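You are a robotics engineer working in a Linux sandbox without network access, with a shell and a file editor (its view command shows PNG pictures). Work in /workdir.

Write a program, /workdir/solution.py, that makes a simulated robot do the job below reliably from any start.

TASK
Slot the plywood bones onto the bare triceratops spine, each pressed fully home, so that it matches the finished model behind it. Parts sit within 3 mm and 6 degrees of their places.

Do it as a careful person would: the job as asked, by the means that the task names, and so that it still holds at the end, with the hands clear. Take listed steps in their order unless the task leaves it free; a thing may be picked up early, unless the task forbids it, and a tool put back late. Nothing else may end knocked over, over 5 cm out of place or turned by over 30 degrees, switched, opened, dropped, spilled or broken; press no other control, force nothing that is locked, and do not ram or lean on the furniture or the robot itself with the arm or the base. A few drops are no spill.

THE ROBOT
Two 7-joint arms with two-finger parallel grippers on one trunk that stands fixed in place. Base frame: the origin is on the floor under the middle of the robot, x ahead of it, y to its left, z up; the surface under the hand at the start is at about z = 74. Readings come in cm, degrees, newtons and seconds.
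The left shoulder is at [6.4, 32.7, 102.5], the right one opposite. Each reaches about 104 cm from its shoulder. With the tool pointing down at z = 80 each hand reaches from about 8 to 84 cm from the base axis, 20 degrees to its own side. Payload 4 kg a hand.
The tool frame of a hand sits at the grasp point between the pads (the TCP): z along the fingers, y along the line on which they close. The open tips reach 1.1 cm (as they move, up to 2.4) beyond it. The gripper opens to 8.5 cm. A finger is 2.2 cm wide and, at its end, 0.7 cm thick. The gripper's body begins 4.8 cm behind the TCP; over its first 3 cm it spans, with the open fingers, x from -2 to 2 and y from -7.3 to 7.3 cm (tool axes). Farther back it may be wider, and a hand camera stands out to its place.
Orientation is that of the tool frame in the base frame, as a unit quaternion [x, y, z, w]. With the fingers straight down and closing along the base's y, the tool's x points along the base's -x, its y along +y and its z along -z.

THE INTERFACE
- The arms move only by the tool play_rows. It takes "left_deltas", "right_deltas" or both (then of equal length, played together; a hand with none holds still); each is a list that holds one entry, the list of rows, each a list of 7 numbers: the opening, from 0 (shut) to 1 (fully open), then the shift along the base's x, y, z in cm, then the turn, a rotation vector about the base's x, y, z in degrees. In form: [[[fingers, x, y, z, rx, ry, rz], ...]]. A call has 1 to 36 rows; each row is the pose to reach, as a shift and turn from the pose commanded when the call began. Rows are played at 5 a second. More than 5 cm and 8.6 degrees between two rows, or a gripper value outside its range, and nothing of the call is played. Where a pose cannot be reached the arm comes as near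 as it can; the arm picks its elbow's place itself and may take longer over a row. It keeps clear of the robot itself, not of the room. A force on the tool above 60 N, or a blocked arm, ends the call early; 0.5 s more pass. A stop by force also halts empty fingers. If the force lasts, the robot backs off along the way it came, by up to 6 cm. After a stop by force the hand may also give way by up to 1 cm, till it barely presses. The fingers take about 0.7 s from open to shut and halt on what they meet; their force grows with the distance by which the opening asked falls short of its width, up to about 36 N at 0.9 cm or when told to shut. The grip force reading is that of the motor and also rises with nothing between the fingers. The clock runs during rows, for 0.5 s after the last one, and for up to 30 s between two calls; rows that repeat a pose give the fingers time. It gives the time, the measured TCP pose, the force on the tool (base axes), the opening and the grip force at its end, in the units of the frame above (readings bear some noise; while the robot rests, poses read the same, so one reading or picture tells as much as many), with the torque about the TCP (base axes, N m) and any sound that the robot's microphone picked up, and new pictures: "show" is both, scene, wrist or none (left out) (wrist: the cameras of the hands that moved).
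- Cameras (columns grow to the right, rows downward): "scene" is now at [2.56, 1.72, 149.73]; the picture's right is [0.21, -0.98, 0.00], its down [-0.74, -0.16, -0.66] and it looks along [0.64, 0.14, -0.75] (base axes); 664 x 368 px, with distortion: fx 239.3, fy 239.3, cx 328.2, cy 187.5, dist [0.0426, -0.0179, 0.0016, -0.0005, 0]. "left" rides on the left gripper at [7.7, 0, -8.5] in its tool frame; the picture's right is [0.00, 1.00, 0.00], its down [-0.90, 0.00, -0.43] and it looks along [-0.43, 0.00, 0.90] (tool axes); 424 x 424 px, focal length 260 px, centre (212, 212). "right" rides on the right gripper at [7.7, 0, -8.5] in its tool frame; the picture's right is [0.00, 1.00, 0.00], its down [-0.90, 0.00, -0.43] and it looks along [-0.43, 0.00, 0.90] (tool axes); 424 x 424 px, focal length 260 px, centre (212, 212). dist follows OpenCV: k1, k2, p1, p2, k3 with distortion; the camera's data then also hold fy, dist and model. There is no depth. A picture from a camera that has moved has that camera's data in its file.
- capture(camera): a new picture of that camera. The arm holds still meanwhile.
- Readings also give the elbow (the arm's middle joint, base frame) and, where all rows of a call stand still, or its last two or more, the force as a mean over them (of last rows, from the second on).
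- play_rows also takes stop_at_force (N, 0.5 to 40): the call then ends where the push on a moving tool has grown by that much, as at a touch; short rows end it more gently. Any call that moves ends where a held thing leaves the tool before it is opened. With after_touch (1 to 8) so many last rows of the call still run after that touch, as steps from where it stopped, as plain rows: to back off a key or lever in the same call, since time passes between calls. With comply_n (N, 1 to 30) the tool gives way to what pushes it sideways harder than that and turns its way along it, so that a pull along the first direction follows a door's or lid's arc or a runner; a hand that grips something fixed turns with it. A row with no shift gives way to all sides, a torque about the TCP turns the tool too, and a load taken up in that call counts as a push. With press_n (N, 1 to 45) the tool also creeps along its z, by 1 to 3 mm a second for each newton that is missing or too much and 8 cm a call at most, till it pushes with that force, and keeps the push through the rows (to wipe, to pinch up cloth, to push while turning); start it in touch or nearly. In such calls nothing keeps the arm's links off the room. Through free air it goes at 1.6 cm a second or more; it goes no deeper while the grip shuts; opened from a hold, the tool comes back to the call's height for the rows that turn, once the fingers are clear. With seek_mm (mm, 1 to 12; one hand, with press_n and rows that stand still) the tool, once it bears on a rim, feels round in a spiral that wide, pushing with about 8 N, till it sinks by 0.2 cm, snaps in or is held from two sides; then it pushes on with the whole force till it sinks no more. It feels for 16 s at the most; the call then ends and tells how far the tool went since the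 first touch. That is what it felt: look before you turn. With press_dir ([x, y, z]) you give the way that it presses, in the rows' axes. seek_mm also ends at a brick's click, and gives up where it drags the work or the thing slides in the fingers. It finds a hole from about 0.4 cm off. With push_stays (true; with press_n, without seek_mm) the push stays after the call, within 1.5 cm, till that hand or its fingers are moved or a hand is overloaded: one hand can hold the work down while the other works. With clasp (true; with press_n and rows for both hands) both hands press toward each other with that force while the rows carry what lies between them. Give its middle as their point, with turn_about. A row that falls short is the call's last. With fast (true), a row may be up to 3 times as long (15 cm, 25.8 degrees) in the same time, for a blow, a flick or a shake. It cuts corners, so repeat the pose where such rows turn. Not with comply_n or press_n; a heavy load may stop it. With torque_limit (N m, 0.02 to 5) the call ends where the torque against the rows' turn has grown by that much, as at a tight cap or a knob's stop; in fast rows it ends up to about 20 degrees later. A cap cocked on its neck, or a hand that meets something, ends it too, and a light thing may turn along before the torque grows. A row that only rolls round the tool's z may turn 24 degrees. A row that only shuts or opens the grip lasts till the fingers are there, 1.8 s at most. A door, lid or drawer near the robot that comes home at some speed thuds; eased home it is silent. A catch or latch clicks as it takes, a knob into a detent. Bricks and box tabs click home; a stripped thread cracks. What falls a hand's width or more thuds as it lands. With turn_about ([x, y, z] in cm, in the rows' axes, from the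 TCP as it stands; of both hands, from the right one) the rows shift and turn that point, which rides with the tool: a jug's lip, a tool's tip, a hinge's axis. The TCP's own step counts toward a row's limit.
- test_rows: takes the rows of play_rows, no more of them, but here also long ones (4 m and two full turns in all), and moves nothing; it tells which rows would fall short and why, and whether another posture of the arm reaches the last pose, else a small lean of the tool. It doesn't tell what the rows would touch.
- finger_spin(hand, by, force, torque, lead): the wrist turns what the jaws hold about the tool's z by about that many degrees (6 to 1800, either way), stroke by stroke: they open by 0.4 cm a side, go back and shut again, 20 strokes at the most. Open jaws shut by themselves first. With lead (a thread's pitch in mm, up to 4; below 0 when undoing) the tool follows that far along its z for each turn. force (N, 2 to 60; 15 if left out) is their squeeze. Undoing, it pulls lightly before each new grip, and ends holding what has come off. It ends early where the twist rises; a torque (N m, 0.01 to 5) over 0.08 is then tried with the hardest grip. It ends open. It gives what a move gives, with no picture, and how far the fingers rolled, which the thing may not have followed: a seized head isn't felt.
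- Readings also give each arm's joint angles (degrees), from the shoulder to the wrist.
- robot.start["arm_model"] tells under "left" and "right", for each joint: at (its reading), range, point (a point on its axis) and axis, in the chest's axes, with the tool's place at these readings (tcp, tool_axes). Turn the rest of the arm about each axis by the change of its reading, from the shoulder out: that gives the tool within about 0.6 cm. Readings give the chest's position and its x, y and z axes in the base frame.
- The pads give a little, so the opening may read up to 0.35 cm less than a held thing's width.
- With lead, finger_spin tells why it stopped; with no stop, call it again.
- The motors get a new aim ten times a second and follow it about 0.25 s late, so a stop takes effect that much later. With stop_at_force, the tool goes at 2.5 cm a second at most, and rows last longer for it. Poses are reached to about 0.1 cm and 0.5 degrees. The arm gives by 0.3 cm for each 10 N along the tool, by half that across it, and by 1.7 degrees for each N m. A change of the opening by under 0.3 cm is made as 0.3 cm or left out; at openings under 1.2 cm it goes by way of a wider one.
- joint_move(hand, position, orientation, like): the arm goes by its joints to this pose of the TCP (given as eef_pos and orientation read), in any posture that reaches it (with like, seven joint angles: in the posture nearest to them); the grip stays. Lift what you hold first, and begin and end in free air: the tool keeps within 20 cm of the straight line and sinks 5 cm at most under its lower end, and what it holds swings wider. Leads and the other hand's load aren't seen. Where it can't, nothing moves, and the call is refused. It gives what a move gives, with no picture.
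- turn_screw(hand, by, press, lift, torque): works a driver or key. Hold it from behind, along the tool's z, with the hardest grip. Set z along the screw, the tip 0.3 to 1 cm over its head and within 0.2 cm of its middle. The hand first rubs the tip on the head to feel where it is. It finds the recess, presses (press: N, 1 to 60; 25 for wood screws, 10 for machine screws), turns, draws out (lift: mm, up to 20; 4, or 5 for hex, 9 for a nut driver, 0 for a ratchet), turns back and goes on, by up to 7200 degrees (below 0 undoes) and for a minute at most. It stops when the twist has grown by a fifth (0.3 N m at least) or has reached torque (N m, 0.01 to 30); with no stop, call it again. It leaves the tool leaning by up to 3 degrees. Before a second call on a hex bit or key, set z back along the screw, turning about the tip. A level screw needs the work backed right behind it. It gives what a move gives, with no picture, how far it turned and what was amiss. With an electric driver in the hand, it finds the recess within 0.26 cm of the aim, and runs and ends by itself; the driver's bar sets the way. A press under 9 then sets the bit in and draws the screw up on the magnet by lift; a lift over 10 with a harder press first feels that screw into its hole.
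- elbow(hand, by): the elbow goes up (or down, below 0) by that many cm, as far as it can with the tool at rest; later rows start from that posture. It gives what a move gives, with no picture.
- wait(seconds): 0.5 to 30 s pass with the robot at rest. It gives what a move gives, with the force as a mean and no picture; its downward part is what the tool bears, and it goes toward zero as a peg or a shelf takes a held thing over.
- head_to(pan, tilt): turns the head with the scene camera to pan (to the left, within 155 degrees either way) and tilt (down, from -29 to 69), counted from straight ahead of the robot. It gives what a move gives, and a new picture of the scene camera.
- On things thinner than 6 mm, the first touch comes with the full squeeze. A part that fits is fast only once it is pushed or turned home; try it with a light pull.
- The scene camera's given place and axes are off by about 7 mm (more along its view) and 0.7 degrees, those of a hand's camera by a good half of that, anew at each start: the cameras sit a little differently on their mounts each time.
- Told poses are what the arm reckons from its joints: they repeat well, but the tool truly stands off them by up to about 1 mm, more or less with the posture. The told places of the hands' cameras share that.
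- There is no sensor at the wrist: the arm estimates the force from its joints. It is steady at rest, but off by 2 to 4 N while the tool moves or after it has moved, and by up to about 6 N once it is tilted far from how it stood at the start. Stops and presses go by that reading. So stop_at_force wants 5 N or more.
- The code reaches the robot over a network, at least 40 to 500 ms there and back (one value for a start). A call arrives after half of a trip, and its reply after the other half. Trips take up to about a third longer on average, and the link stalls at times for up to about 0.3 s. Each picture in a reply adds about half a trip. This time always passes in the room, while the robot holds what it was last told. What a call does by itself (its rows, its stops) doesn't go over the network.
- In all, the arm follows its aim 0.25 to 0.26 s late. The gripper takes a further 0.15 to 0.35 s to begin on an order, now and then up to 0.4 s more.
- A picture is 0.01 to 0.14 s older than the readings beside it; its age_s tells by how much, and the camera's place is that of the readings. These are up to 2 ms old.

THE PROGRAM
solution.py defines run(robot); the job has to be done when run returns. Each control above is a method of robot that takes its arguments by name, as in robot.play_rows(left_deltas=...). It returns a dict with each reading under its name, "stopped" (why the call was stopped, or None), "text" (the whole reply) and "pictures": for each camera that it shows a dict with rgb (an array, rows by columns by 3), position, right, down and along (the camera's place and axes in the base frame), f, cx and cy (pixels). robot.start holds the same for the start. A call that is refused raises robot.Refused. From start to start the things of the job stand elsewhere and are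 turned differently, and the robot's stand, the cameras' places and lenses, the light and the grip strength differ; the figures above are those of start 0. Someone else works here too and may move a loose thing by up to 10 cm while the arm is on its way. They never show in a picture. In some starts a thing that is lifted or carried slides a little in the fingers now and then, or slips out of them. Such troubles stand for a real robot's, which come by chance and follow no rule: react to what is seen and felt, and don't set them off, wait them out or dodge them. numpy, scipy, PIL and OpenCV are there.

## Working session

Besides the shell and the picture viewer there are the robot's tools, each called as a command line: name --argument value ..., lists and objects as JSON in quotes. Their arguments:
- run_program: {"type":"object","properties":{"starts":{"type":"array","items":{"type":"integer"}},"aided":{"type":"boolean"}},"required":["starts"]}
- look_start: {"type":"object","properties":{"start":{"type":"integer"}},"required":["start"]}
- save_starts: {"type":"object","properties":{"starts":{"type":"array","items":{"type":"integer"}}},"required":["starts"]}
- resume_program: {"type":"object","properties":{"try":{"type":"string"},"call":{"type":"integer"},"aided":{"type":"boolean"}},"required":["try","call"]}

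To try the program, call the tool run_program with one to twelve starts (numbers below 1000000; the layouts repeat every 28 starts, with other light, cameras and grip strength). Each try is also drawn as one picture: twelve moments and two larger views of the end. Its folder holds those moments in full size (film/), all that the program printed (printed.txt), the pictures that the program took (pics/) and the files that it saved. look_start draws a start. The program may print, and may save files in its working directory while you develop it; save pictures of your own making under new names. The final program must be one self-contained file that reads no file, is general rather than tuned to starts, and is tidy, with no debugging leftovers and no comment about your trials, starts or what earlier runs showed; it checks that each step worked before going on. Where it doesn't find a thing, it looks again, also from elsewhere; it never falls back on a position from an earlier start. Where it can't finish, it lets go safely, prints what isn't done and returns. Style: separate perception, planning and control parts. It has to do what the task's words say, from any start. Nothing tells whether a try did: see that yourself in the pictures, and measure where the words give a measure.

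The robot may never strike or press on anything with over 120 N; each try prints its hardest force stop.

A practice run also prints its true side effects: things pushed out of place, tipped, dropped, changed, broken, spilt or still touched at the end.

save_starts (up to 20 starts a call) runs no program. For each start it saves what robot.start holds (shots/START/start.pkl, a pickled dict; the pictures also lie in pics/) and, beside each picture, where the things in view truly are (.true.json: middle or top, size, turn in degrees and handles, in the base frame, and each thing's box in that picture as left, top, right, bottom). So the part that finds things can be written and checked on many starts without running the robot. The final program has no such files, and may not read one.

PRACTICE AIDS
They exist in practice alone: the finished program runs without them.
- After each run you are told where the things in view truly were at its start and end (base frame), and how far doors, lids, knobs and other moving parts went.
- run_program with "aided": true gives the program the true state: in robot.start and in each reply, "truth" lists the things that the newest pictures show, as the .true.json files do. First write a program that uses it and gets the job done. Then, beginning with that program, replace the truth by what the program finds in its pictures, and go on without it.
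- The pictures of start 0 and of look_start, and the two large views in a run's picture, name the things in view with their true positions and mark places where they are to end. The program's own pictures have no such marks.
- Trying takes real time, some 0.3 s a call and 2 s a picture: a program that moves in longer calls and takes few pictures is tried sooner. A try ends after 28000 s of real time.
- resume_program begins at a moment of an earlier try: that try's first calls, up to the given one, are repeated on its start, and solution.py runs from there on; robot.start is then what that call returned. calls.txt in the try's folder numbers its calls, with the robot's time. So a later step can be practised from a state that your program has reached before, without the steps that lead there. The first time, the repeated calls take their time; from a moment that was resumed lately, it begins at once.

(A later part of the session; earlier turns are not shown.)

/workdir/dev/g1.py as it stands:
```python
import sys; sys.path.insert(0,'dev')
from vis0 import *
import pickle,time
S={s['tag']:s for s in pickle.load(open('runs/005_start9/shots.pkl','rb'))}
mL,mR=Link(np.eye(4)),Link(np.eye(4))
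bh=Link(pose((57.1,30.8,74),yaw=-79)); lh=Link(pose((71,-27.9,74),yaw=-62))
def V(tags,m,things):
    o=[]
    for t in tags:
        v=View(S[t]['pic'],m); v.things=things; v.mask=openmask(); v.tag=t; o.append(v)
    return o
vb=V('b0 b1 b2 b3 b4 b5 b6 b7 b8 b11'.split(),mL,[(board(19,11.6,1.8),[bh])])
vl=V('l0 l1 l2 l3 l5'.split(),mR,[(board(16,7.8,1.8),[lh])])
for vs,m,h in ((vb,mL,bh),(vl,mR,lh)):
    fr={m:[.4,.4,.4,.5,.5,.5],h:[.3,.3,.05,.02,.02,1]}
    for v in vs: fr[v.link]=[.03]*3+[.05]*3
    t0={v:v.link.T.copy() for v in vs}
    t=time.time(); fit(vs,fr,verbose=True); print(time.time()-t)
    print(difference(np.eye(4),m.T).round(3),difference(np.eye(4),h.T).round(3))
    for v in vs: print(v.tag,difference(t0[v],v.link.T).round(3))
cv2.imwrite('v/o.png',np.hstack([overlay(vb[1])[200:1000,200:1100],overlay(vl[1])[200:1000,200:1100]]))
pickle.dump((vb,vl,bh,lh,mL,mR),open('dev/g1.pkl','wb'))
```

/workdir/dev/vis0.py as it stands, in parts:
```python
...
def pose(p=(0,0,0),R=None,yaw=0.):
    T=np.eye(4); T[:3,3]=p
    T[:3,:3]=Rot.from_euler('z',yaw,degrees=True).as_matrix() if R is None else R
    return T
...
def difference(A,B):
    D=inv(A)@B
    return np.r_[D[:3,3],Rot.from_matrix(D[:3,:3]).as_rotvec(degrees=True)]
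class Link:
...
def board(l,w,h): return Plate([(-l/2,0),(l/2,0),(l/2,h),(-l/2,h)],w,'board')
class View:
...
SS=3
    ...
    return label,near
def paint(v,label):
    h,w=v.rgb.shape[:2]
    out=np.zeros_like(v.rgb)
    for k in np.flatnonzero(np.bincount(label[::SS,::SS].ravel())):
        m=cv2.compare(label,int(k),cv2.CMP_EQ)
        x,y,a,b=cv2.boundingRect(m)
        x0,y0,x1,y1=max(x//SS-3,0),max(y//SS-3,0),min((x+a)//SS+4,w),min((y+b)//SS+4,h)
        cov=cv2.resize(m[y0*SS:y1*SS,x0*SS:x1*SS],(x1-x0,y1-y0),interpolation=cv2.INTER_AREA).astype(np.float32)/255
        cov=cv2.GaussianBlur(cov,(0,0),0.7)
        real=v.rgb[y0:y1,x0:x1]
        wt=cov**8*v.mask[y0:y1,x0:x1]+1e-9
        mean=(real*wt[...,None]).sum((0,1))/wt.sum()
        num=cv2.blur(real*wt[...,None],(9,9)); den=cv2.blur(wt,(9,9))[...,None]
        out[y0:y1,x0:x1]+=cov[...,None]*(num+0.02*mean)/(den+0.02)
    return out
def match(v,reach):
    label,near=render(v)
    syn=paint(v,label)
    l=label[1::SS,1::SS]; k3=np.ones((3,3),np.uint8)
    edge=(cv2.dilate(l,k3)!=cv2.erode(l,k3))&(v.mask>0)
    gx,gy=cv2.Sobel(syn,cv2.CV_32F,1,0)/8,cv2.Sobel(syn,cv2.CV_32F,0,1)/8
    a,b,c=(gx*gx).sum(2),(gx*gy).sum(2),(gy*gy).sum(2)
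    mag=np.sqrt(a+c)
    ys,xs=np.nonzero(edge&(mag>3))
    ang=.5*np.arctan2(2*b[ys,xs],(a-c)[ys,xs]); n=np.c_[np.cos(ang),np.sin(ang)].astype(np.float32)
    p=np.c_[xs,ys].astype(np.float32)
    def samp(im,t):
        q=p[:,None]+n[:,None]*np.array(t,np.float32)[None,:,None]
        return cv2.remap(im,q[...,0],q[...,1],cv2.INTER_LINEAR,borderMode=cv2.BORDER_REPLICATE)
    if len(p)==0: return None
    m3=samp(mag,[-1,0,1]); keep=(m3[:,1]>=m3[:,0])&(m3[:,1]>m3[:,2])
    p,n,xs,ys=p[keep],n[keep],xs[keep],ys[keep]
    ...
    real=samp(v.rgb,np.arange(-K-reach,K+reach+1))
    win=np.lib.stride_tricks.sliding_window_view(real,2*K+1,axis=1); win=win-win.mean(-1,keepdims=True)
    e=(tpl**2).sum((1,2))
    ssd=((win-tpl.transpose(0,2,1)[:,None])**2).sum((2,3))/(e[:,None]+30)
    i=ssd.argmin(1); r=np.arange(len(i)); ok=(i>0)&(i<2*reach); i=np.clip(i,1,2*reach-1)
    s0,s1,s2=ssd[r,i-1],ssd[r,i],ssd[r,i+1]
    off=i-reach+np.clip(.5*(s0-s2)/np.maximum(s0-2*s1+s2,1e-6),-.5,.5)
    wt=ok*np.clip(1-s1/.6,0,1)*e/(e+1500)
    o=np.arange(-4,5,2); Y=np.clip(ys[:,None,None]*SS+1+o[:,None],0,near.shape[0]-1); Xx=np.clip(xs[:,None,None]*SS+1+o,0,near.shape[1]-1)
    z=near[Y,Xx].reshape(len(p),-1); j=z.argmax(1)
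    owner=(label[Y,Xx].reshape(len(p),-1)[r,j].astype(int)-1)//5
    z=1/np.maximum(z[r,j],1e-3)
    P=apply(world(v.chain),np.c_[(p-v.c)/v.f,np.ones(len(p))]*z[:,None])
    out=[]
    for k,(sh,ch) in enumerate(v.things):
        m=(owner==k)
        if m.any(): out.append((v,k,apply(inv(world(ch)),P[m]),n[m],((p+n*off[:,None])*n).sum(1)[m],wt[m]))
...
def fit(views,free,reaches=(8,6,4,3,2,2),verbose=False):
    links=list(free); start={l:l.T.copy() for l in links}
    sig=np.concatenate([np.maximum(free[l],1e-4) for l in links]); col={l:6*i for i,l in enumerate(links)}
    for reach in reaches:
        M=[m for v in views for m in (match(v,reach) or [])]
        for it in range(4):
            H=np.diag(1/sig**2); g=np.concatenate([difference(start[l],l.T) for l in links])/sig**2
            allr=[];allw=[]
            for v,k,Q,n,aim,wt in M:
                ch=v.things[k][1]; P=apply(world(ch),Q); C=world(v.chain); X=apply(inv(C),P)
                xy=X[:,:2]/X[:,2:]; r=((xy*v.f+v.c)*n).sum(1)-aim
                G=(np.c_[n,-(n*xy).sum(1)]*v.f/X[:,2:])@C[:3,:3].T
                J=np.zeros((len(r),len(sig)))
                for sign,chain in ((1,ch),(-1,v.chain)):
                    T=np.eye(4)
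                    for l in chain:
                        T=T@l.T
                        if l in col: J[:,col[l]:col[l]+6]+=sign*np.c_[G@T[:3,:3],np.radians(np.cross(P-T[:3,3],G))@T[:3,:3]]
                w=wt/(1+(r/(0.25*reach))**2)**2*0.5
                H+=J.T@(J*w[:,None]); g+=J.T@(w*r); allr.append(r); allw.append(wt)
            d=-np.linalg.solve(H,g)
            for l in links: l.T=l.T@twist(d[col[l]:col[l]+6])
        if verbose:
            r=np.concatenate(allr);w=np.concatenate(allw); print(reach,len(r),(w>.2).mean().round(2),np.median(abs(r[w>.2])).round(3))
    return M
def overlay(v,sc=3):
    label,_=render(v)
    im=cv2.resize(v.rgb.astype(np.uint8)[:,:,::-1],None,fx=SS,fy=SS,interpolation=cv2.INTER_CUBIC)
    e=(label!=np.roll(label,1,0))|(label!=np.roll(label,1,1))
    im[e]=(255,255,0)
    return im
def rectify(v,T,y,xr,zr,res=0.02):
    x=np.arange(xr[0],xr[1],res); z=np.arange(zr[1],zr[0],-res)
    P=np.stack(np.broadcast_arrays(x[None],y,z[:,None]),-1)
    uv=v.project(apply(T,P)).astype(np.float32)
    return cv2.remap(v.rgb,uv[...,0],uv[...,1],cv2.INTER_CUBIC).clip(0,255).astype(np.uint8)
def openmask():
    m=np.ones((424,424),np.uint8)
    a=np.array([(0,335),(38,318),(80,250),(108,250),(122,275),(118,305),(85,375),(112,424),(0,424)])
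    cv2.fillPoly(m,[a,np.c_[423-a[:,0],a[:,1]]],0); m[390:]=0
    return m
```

View /workdir/v/o.png

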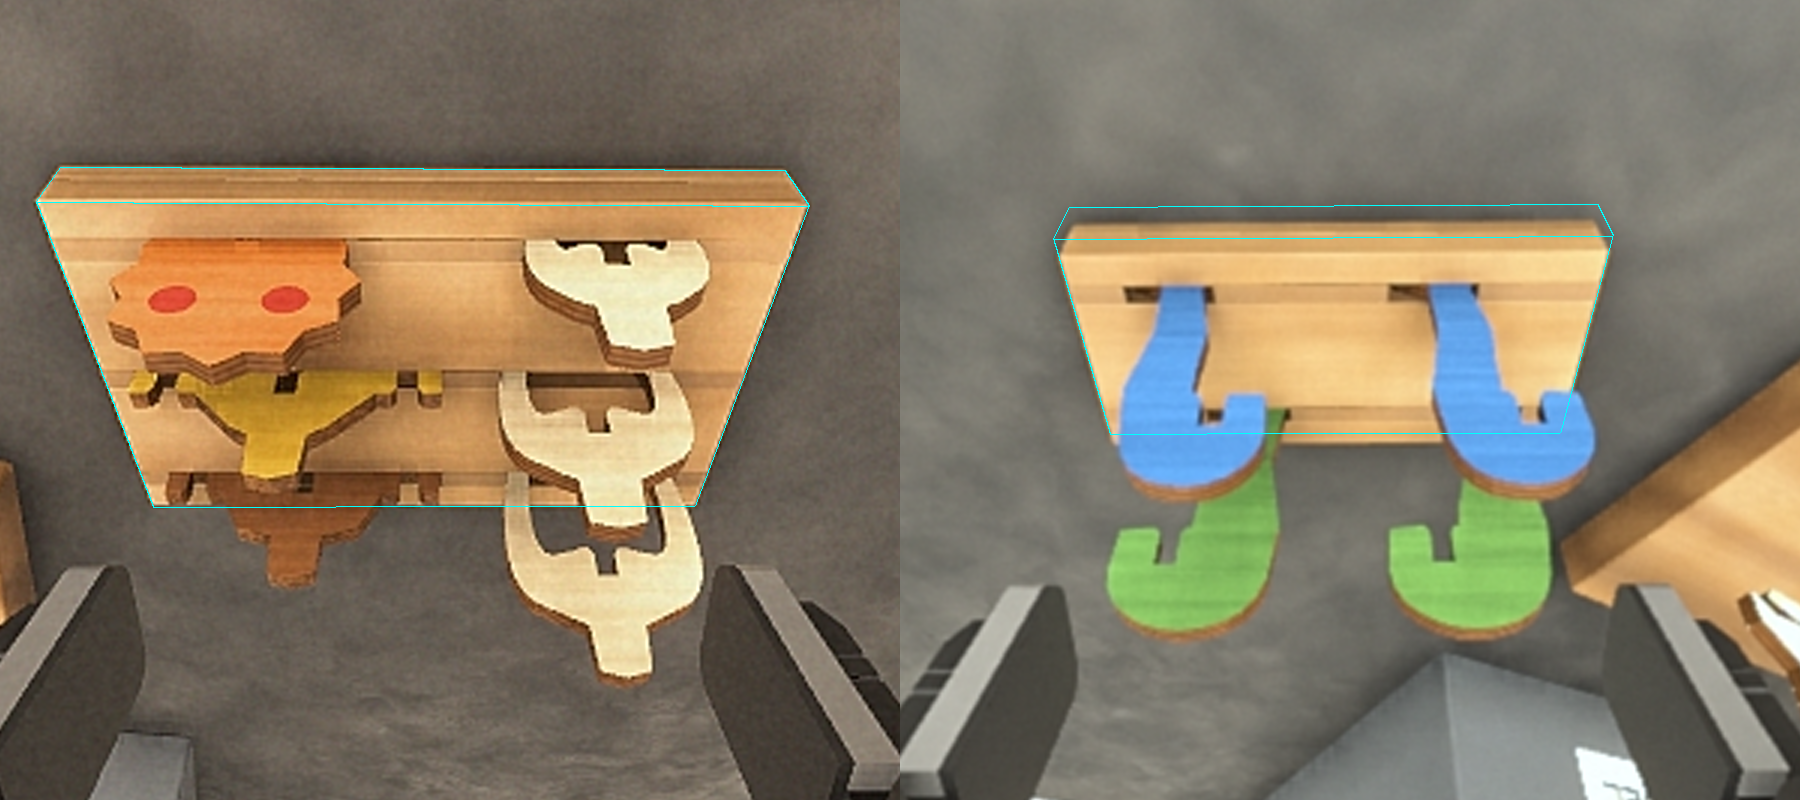

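```bash
cd /workdir; python3 - <<'E'
s=open('dev/vis0.py').read()
s=s.replace("def paint(v,label):","def paint(v,label,win=9):").replace("(9,9)","(win,win)").replace("syn=paint(v,label)","syn=paint(v,label,2*reach*reach+3)")
open('dev/vis0.py','w').write(s)
E
sed -i 's/fit(vs,fr,verbose=True)/fit(vs,fr,(12,10,8,6,4,3,3,2,2,2),verbose=True)/' dev/g1.py; python3 dev/g1.py
cat > dev/g2.py <<'E'
import sys; sys.path.insert(0,'dev')
from vis0 import *
import pickle
vb,vl,bh,lh,mL,mR=pickle.load(open('dev/g1.pkl','rb'))
S={s['tag']:s for s in pickle.load(open('runs/005_start9/shots.pkl','rb'))}
sp=Link(pose((70.9,2.1,74),yaw=-94))
ims=[]
for t in 's0 s3 s5 s6'.split():
    v=View(S[t]['pic'],mR)
    im=rectify(v,sp.T,-0.3,(-17,17),(0,15),0.04)[:,:,::-1].copy()
    ims.append(im)
v=View(S['s6']['pic'],mR)
for t in ('s6','s5'):
    v=View(S[t]['pic'],mR)
    im=rectify(v,sp.T@pose(R=Rot.from_euler('x',-90,degrees=True).as_matrix()),-2.0,(-17,17),(-7.5,7.5),0.04)[:,:,::-1].copy(); ims.append(im)
cv2.imwrite('v/o2.png',np.vstack([np.hstack(ims[i:i+2]) for i in (0,2,4)]))
E
python3 dev/g2.py
```

```text
12 8118 0.17 3.634
10 8318 0.26 2.331
8 8236 0.22 2.731
6 8249 0.24 1.858
4 8162 0.21 0.929
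3 8034 0.22 0.315
3 7983 0.24 0.317
2 7248 0.29 0.264
2 7165 0.29 0.25
2 7027 0.28 0.24
4.476766109466553
[ 0.156 -0.164  0.102  0.009  0.211 -0.053] [ 5.7346e+01  3.0700e+01  7.4132e+01 -0.0000e+00  1.0000e-03 -7.9276e+01]
b0 [-0.009 -0.001  0.003  0.001 -0.013 -0.001]
b1 [-0.002  0.004  0.002 -0.005 -0.001 -0.001]
b2 [-0.012 -0.002  0.002  0.001 -0.014 -0.002]
b3 [ 0.011 -0.001  0.004  0.002  0.014  0.01 ]
b4 [-0.    -0.021 -0.006  0.022  0.001 -0.004]
b5 [ 0.011 -0.001  0.002  0.     0.013  0.003]
b6 [-0.01  -0.014 -0.005  0.016 -0.011 -0.002]
b7 [-0. -0.  0.  0. -0. -0.]
b8 [ 0.022  0.006  0.01  -0.008  0.027 -0.001]
b11 [-0.011  0.029 -0.01  -0.03  -0.013 -0.003]
12 3172 0.49 1.97
10 3038 0.42 0.691
8 3156 0.44 0.762
6 3067 0.44 1.112
4 3049 0.47 0.566
3 3015 0.39 0.247
3 3000 0.38 0.204
2 2630 0.46 0.193
2 2619 0.46 0.18
2 2626 0.46 0.191
2.069516658782959
[ 0.071 -0.294  0.571  0.783  0.259  0.289] [ 7.0687e+01 -2.8056e+01  7.4005e+01  1.0000e-03 -1.0000e-03 -6.1814e+01]
l0 [ 0.007  0.025  0.012 -0.026  0.009 -0.004]
l1 [ 0.024 -0.003 -0.007  0.006  0.03   0.007]
l2 [-0.005 -0.019 -0.007  0.024 -0.007 -0.   ]
l3 [ 0.006 -0.015 -0.006  0.018  0.005  0.008]
l5 [-0.032  0.011  0.011 -0.014 -0.035 -0.007]
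```

View /workdir/v/o2.png

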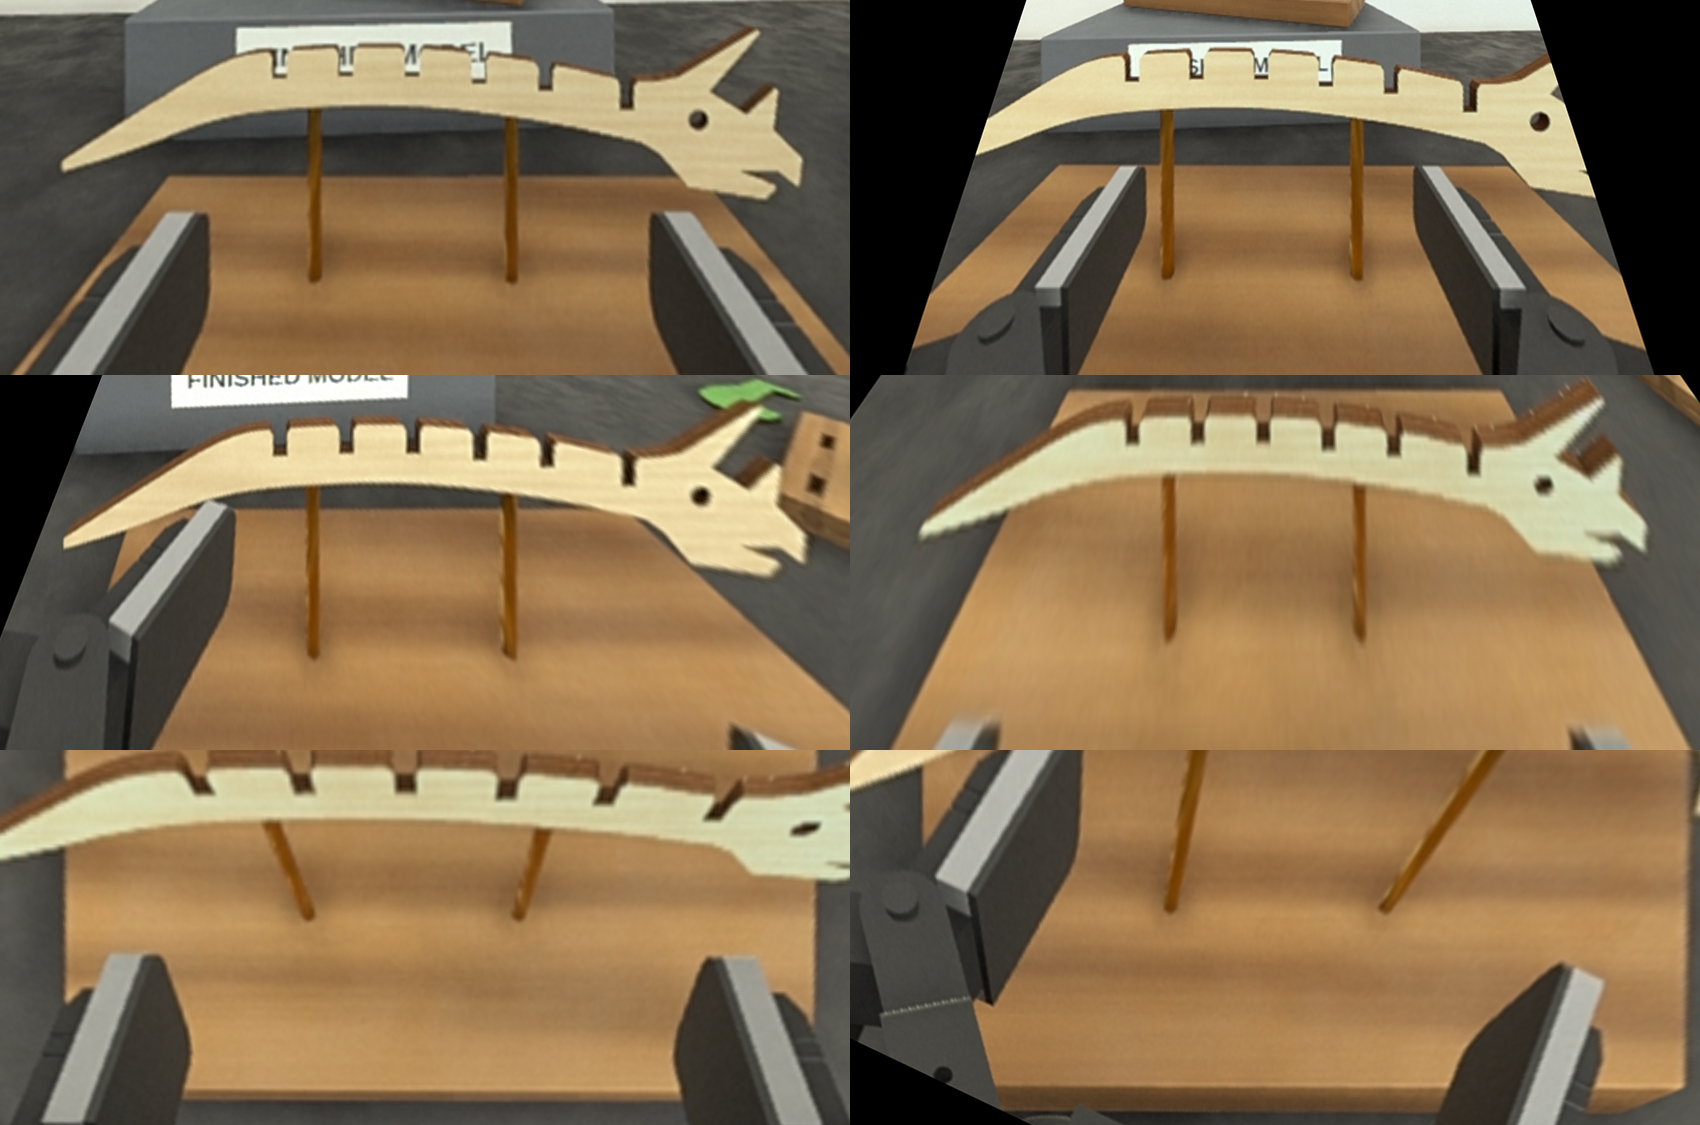

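```bash
cd /workdir; python3 - <<'E'
s=open('dev/vis0.py').read()
a=s.index("    K=2\n"); b=s.index("    o=np.arange(-4,5,2)")
s=s[:a]+'''    step=max(0.5,reach/6); K=5; m=int(round(reach/step))
    def soft(im): return cv2.GaussianBlur(im,(0,0),step) if step>0.5 else im
    tpl=samp(soft(syn),np.arange(-K,K+1)*step); tpl-=tpl.mean(1,keepdims=True)
    real=samp(soft(v.rgb),np.arange(-K-m,K+m+1)*step)
    win=np.lib.stride_tricks.sliding_window_view(real,2*K+1,axis=1); win=win-win.mean(-1,keepdims=True)
    e=(tpl**2).sum((1,2))[:,None]+1; ew=(win**2).sum((2,3))+1
    gain=np.clip(np.sqrt(ew/e),0.6,1.7)
    sc=2*np.einsum('nsck,nkc->ns',win,tpl)/(ew/gain+e*gain)
    i=sc.argmax(1); r=np.arange(len(i)); ok=(i>0)&(i<2*m); i=np.clip(i,1,2*m-1)
    s0,s1,s2=sc[r,i-1],sc[r,i],sc[r,i+1]
    off=step*(i-m+np.clip(.5*(s2-s0)/np.maximum(2*s1-s0-s2,1e-6),-.5,.5))
    e=np.minimum(e[:,0],ew[r,i])
    wt=ok*np.clip((s1-.7)/.25,0,1)*e/(e+3000)
'''+s[b:]
s=s.replace("2*reach*reach+3","6*reach+1")
open('dev/vis0.py','w').write(s)
E
python3 dev/g1.py
```

```text
12 8155 0.78 0.454
10 8273 0.82 0.387
8 8276 0.85 0.306
6 8281 0.85 0.225
4 8234 0.84 0.199
3 8192 0.78 0.181
3 8203 0.81 0.166
2 8137 0.84 0.151
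2 8156 0.84 0.154
2 8145 0.84 0.154
4.864158868789673
[ 0.201  0.059  0.243 -0.364  0.077  0.135] [ 5.7199e+01  3.0858e+01  7.3962e+01  2.0000e-03 -5.0000e-03 -7.9521e+01]
b0 [ 0.013 -0.     0.005 -0.     0.016  0.004]
b1 [ 0.017 -0.012  0.011  0.011  0.023  0.006]
b2 [ 0.009  0.017 -0.005 -0.02   0.01   0.004]
b3 [-0.005  0.01  -0.011 -0.016 -0.007 -0.004]
b4 [-0.002 -0.018 -0.031  0.018 -0.002 -0.001]
b5 [-0.017  0.016  0.003 -0.014 -0.017 -0.007]
b6 [-0.033  0.005  0.02   0.    -0.038 -0.009]
b7 [-0.009 -0.015  0.     0.019 -0.015 -0.003]
b8 [ 0.016  0.009  0.007 -0.008  0.017  0.005]
b11 [ 0.013 -0.012  0.001  0.008  0.015  0.007]
12 3054 0.81 0.503
10 2978 0.81 0.407
8 2949 0.82 0.409
6 2974 0.78 0.352
4 2940 0.66 0.403
3 2947 0.58 0.309
3 2930 0.55 0.247
2 2837 0.53 0.274
2 2802 0.53 0.277
2 2787 0.46 0.173
2.078899383544922
[ 0.301 -0.015 -0.352  0.304 -0.346 -0.082] [ 7.0791e+01 -2.7785e+01  7.3994e+01  1.0000e-03  1.0000e-03 -6.1625e+01]
l0 [-0.032 -0.011 -0.016  0.015 -0.042 -0.013]
l1 [-0.018 -0.009  0.011  0.009 -0.024 -0.004]
l2 [ 0.002 -0.001 -0.     0.001  0.003  0.   ]
l3 [ 0.011  0.019 -0.    -0.023  0.011  0.008]
l5 [0.039 0.002 0.004 0.    0.048 0.009]
```

```bash
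cd /workdir; cat > dev/g3.py <<'E'
import sys; sys.path.insert(0,'dev')
from vis0 import *
import pickle
vb,vl,bh,lh,mL,mR=pickle.load(open('dev/g1.pkl','rb'))
ims=[overlay(v)[250:900,300:950] for v in vl]; ims.append(ims[0]*0)
cv2.imwrite('v/o.png',np.vstack([np.hstack(ims[:3]),np.hstack(ims[3:])]))
E
python3 dev/g3.py
```

```text
(no output)
```

View /workdir/v/o.png

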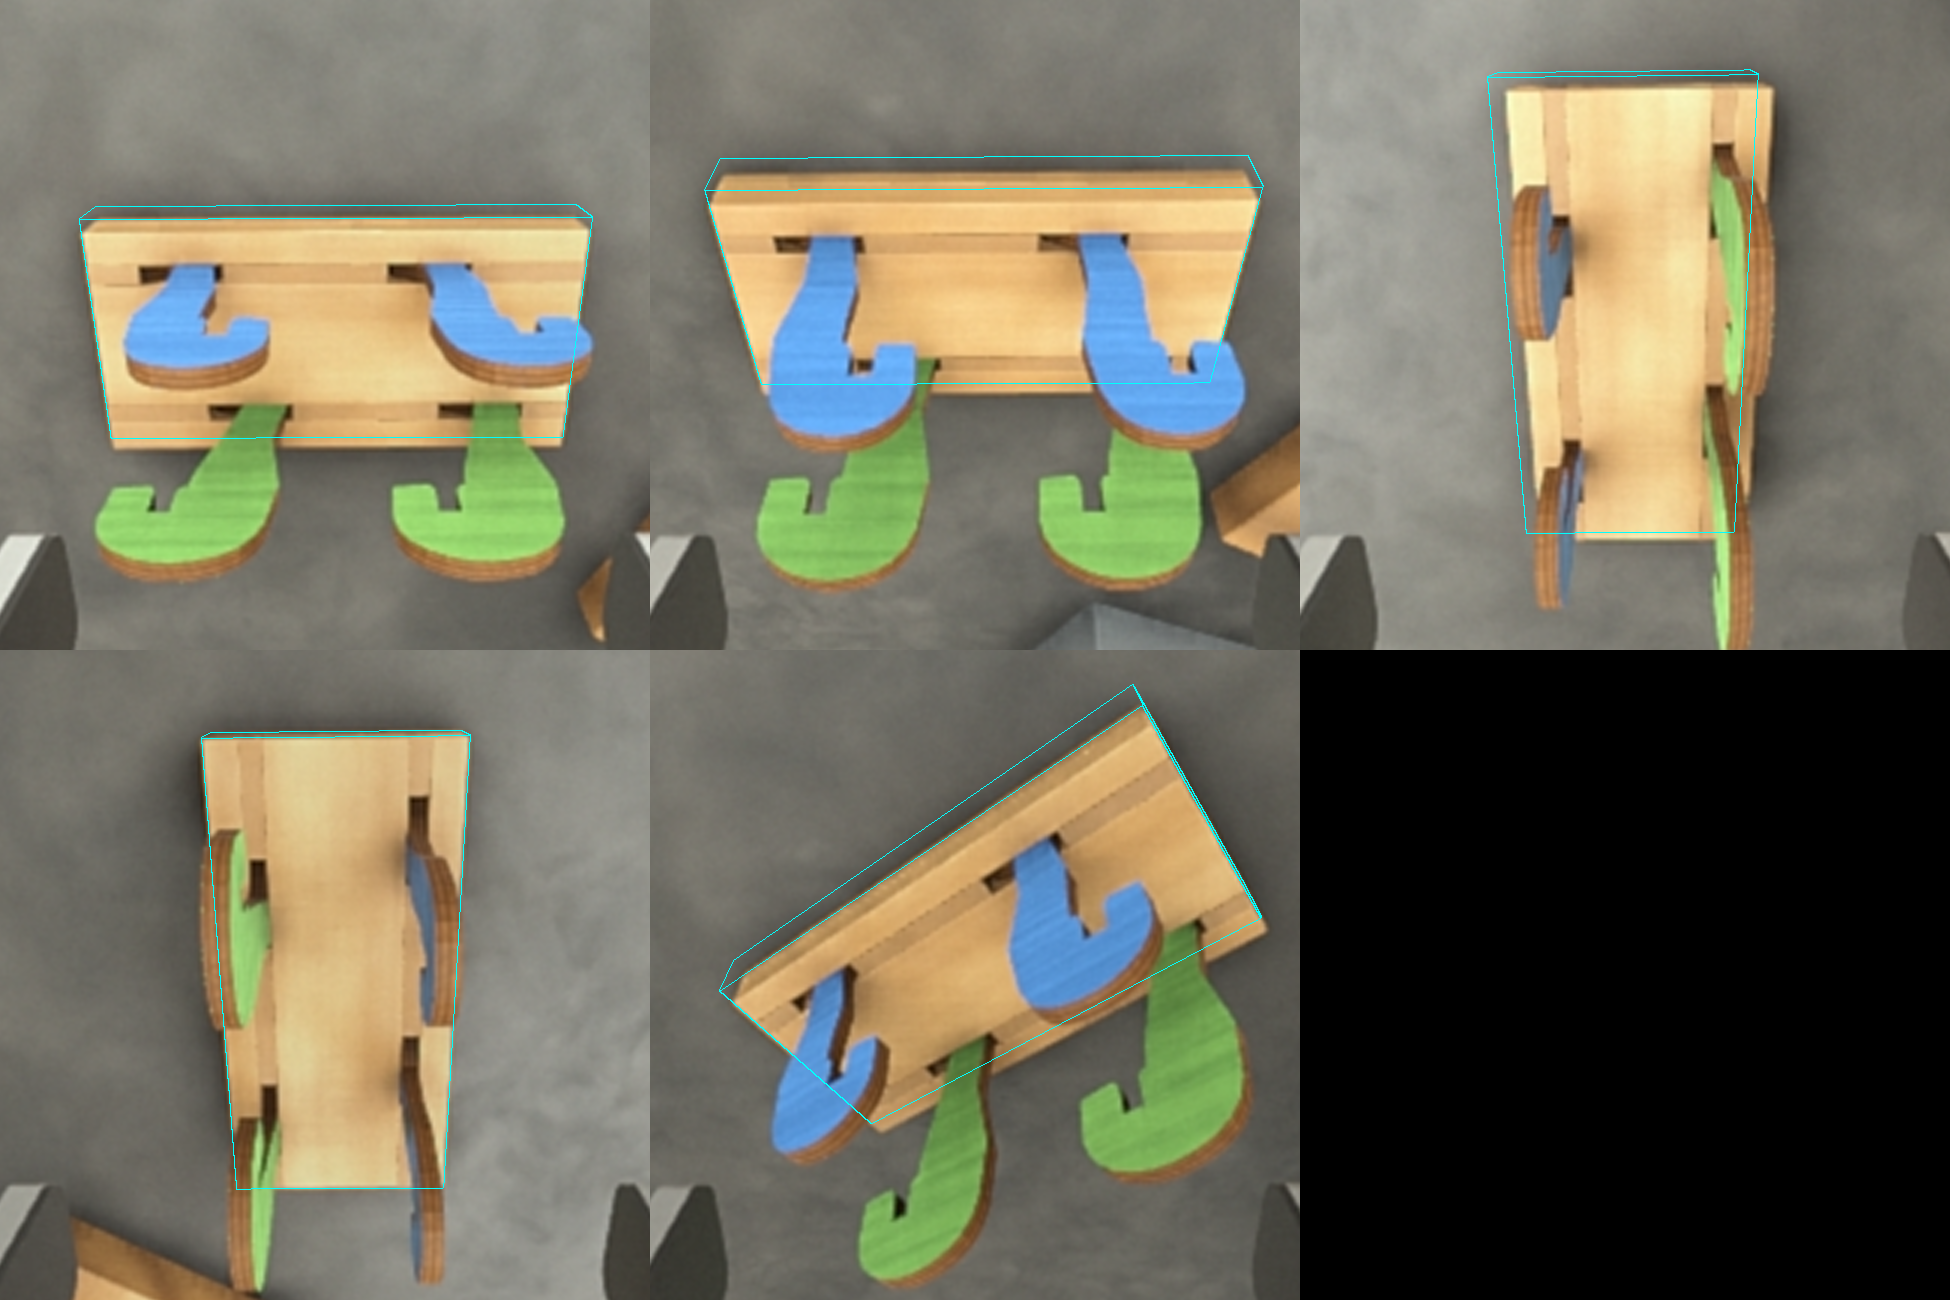

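```bash
cd /workdir; cat > dev/g4.py <<'E'
import sys; sys.path.insert(0,'dev')
from vis0 import *
import pickle,time
np.set_printoptions(suppress=True,linewidth=200)
S={s['tag']:s for s in pickle.load(open('runs/005_start9/shots.pkl','rb'))}
mR=Link(np.eye(4)); lh=Link(pose((71,-27.9,74),yaw=-62))
vs=[]
for t in 'l0 l1 l2 l3 l5'.split():
    v=View(S[t]['pic'],mR); v.things=[(board(16,7.8,1.8),[lh])]; v.mask=openmask(); vs.append(v)
ims=[overlay(v)[250:900,300:950] for v in vs]
fr={mR:[.4,.4,.4,.5,.5,.5],lh:[.3,.3,.05,.02,.02,1]}
for r in (12,10,8,6,4):
    fit(vs,fr,(r,),verbose=True); print(difference(np.eye(4),mR.T).round(3),difference(np.eye(4),lh.T).round(3))
    if r==12: ims.append(cv2.resize(vs[0].syn.astype(np.uint8)[:,:,::-1],None,fx=3,fy=3)[250:900,300:950])
cv2.imwrite('v/o.png',np.vstack([np.hstack(ims[:3]),np.hstack(ims[3:])]))
E
python3 dev/g4.py
```

```text
12 3054 0.81 1.054
[ 0.47   0.542  0.187  2.041 -1.169 -0.468] [ 70.953 -27.966  73.491   0.018   0.005 -61.943]
10 2960 0.8 0.827
[ 0.547  0.619  0.354  2.459 -1.449 -0.075] [ 70.961 -27.976  73.212   0.03    0.006 -62.466]
8 2949 0.81 0.645
[ 0.687  0.491  0.504  2.343 -1.874  0.058] [ 70.975 -28.014  73.053   0.041   0.01  -62.671]
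6 2957 0.79 0.627
[ 0.912  0.584  0.621  2.531 -2.469  0.329] [ 71.025 -28.055  73.039   0.048   0.014 -62.99 ]
4 2963 0.73 0.64
[ 0.951  0.763  0.765  2.99  -2.686  0.506] [ 71.046 -28.107  72.987   0.051   0.016 -63.141]
```

View /workdir/v/o.png

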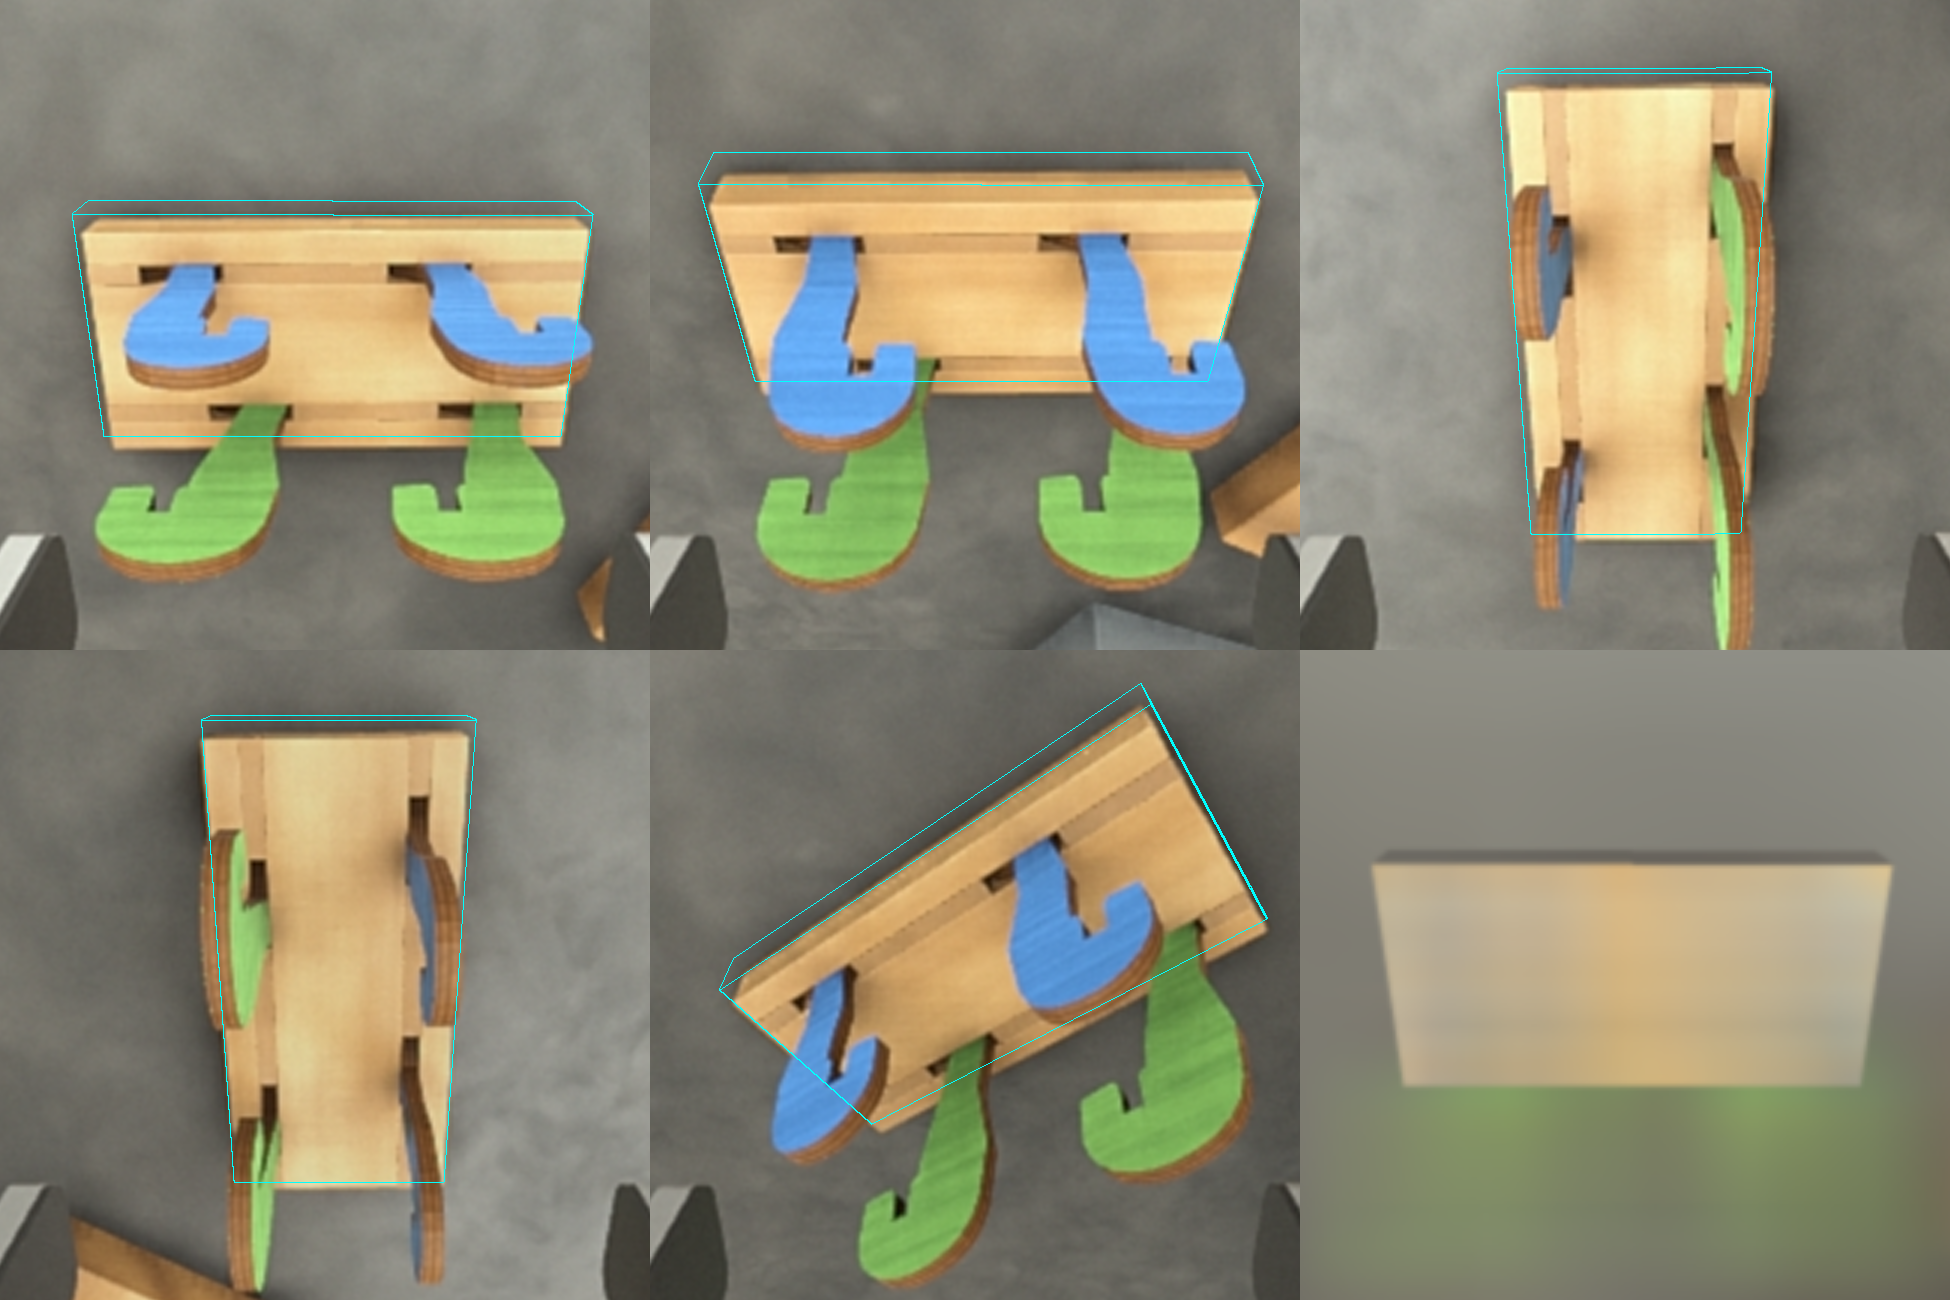

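```bash
cd /workdir; python3 - <<'E'
s=open('dev/vis0.py').read()
s=s.replace("""    for k in np.flatnonzero(np.bincount(label[::SS,::SS].ravel())):
""","""    l=label[1::SS,1::SS]
    tops=[5*k+3 for k,(sh,_) in enumerate(v.things) if sh.kind=='board']
    mt=np.isin(l,tops)&(v.mask>0)
    wood=np.median(v.rgb[mt],0) if mt.sum()>50 else np.array([200,150,90.])
    for k in np.flatnonzero(np.bincount(label[::SS,::SS].ravel())):
""")
s=s.replace("""        wt=cov**8""","""        if k and win>20:
            kind=v.things[(k-1)//5][0].kind
            if kind=='board' and k not in tops: out[y0:y1,x0:x1]+=cov[...,None]*wood*0.75; continue
            if kind=='ply' and k%5: out[y0:y1,x0:x1]+=cov[...,None]*wood*[.6,.48,.45]; continue
        wt=cov**8""")
s=s.replace("**2)**2*0.5","**2)**2*0.1")
open('dev/vis0.py','w').write(s)
E
python3 dev/g1.py
cat > dev/g2.py <<'E'
import sys; sys.path.insert(0,'dev')
from vis0 import *
import pickle
vb,vl,bh,lh,mL,mR=pickle.load(open('dev/g1.pkl','rb'))
S={s['tag']:s for s in pickle.load(open('runs/005_start9/shots.pkl','rb'))}
def grid(im,xr,zr,res):
    im=im[:,:,::-1].copy()
    for x in range(int(np.ceil(xr[0])),int(xr[1])+1):
        u=int(round((x-xr[0])/res)); im[::4,min(u,im.shape[1]-1)]=(255,255,0); cv2.putText(im,str(x),(u+2,12),0,.45,(255,255,255),1)
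    for z in range(int(np.ceil(zr[0])),int(zr[1])+1):
        u=int(round((zr[1]-z)/res)); im[min(u,im.shape[0]-1),::4]=(255,255,0); cv2.putText(im,str(z),(2,u-2),0,.45,(255,255,255),1)
    return im
if __name__=='__main__':
    sp=Link(pose((70.9,2.1,74),yaw=-94))
    ims=[]
    for t in 's0 s3 s5'.split():
        v=View(S[t]['pic'],mR)
        ims.append(grid(rectify(v,sp.T,-0.3,(-17,17),(5,15),0.02),(-17,17),(5,15),.02))
    cv2.imwrite('v/o2.png',np.vstack(ims))
E
python3 dev/g2.py
```

```text
12 8232 0.78 0.489
10 8325 0.82 0.487
8 8299 0.84 0.37
6 8274 0.84 0.288
4 8212 0.85 0.234
3 8170 0.81 0.191
3 8179 0.81 0.178
2 8183 0.84 0.185
2 8189 0.84 0.176
2 8179 0.84 0.173
4.594866514205933
[ 0.194  0.036  0.246 -0.424  0.092  0.112] [ 5.7205e+01  3.0858e+01  7.3971e+01  1.0000e-03 -1.0000e-03 -7.9492e+01]
b0 [ 0.008 -0.002 -0.     0.002  0.012 -0.   ]
b1 [ 0.013 -0.008  0.001  0.009  0.017  0.004]
b2 [ 0.003  0.01  -0.001 -0.011  0.004  0.001]
b3 [-0.003  0.006 -0.005 -0.008 -0.004 -0.003]
b4 [ 0.002 -0.015 -0.012  0.016  0.003  0.002]
b5 [-0.008  0.011  0.003 -0.012 -0.009 -0.002]
b6 [-0.022  0.005  0.008 -0.006 -0.025 -0.004]
b7 [-0.007 -0.009 -0.002  0.012 -0.011 -0.001]
b8 [ 0.008  0.012  0.01  -0.013  0.008  0.004]
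b11 [ 0.007 -0.009 -0.     0.008  0.007  0.   ]
12 2998 0.82 0.705
10 2939 0.83 0.529
8 2920 0.82 0.406
6 2924 0.81 0.332
4 2905 0.82 0.228
3 2907 0.82 0.185
3 2927 0.81 0.179
2 2844 0.86 0.192
2 2848 0.86 0.193
2 2838 0.86 0.183
1.8819735050201416
[-0.073 -0.182 -0.485  0.269 -0.079  0.108] [ 71.115 -27.807  74.004  -0.     -0.    -61.677]
l0 [-0.003  0.001 -0.003 -0.001 -0.003 -0.001]
l1 [ 0.007 -0.009 -0.003  0.012  0.008  0.002]
l2 [ 0.01   0.002  0.002 -0.002  0.013  0.002]
l3 [-0.004  0.007  0.001 -0.008 -0.005 -0.001]
l5 [-0.011 -0.002 -0.     0.003 -0.013 -0.001]
```

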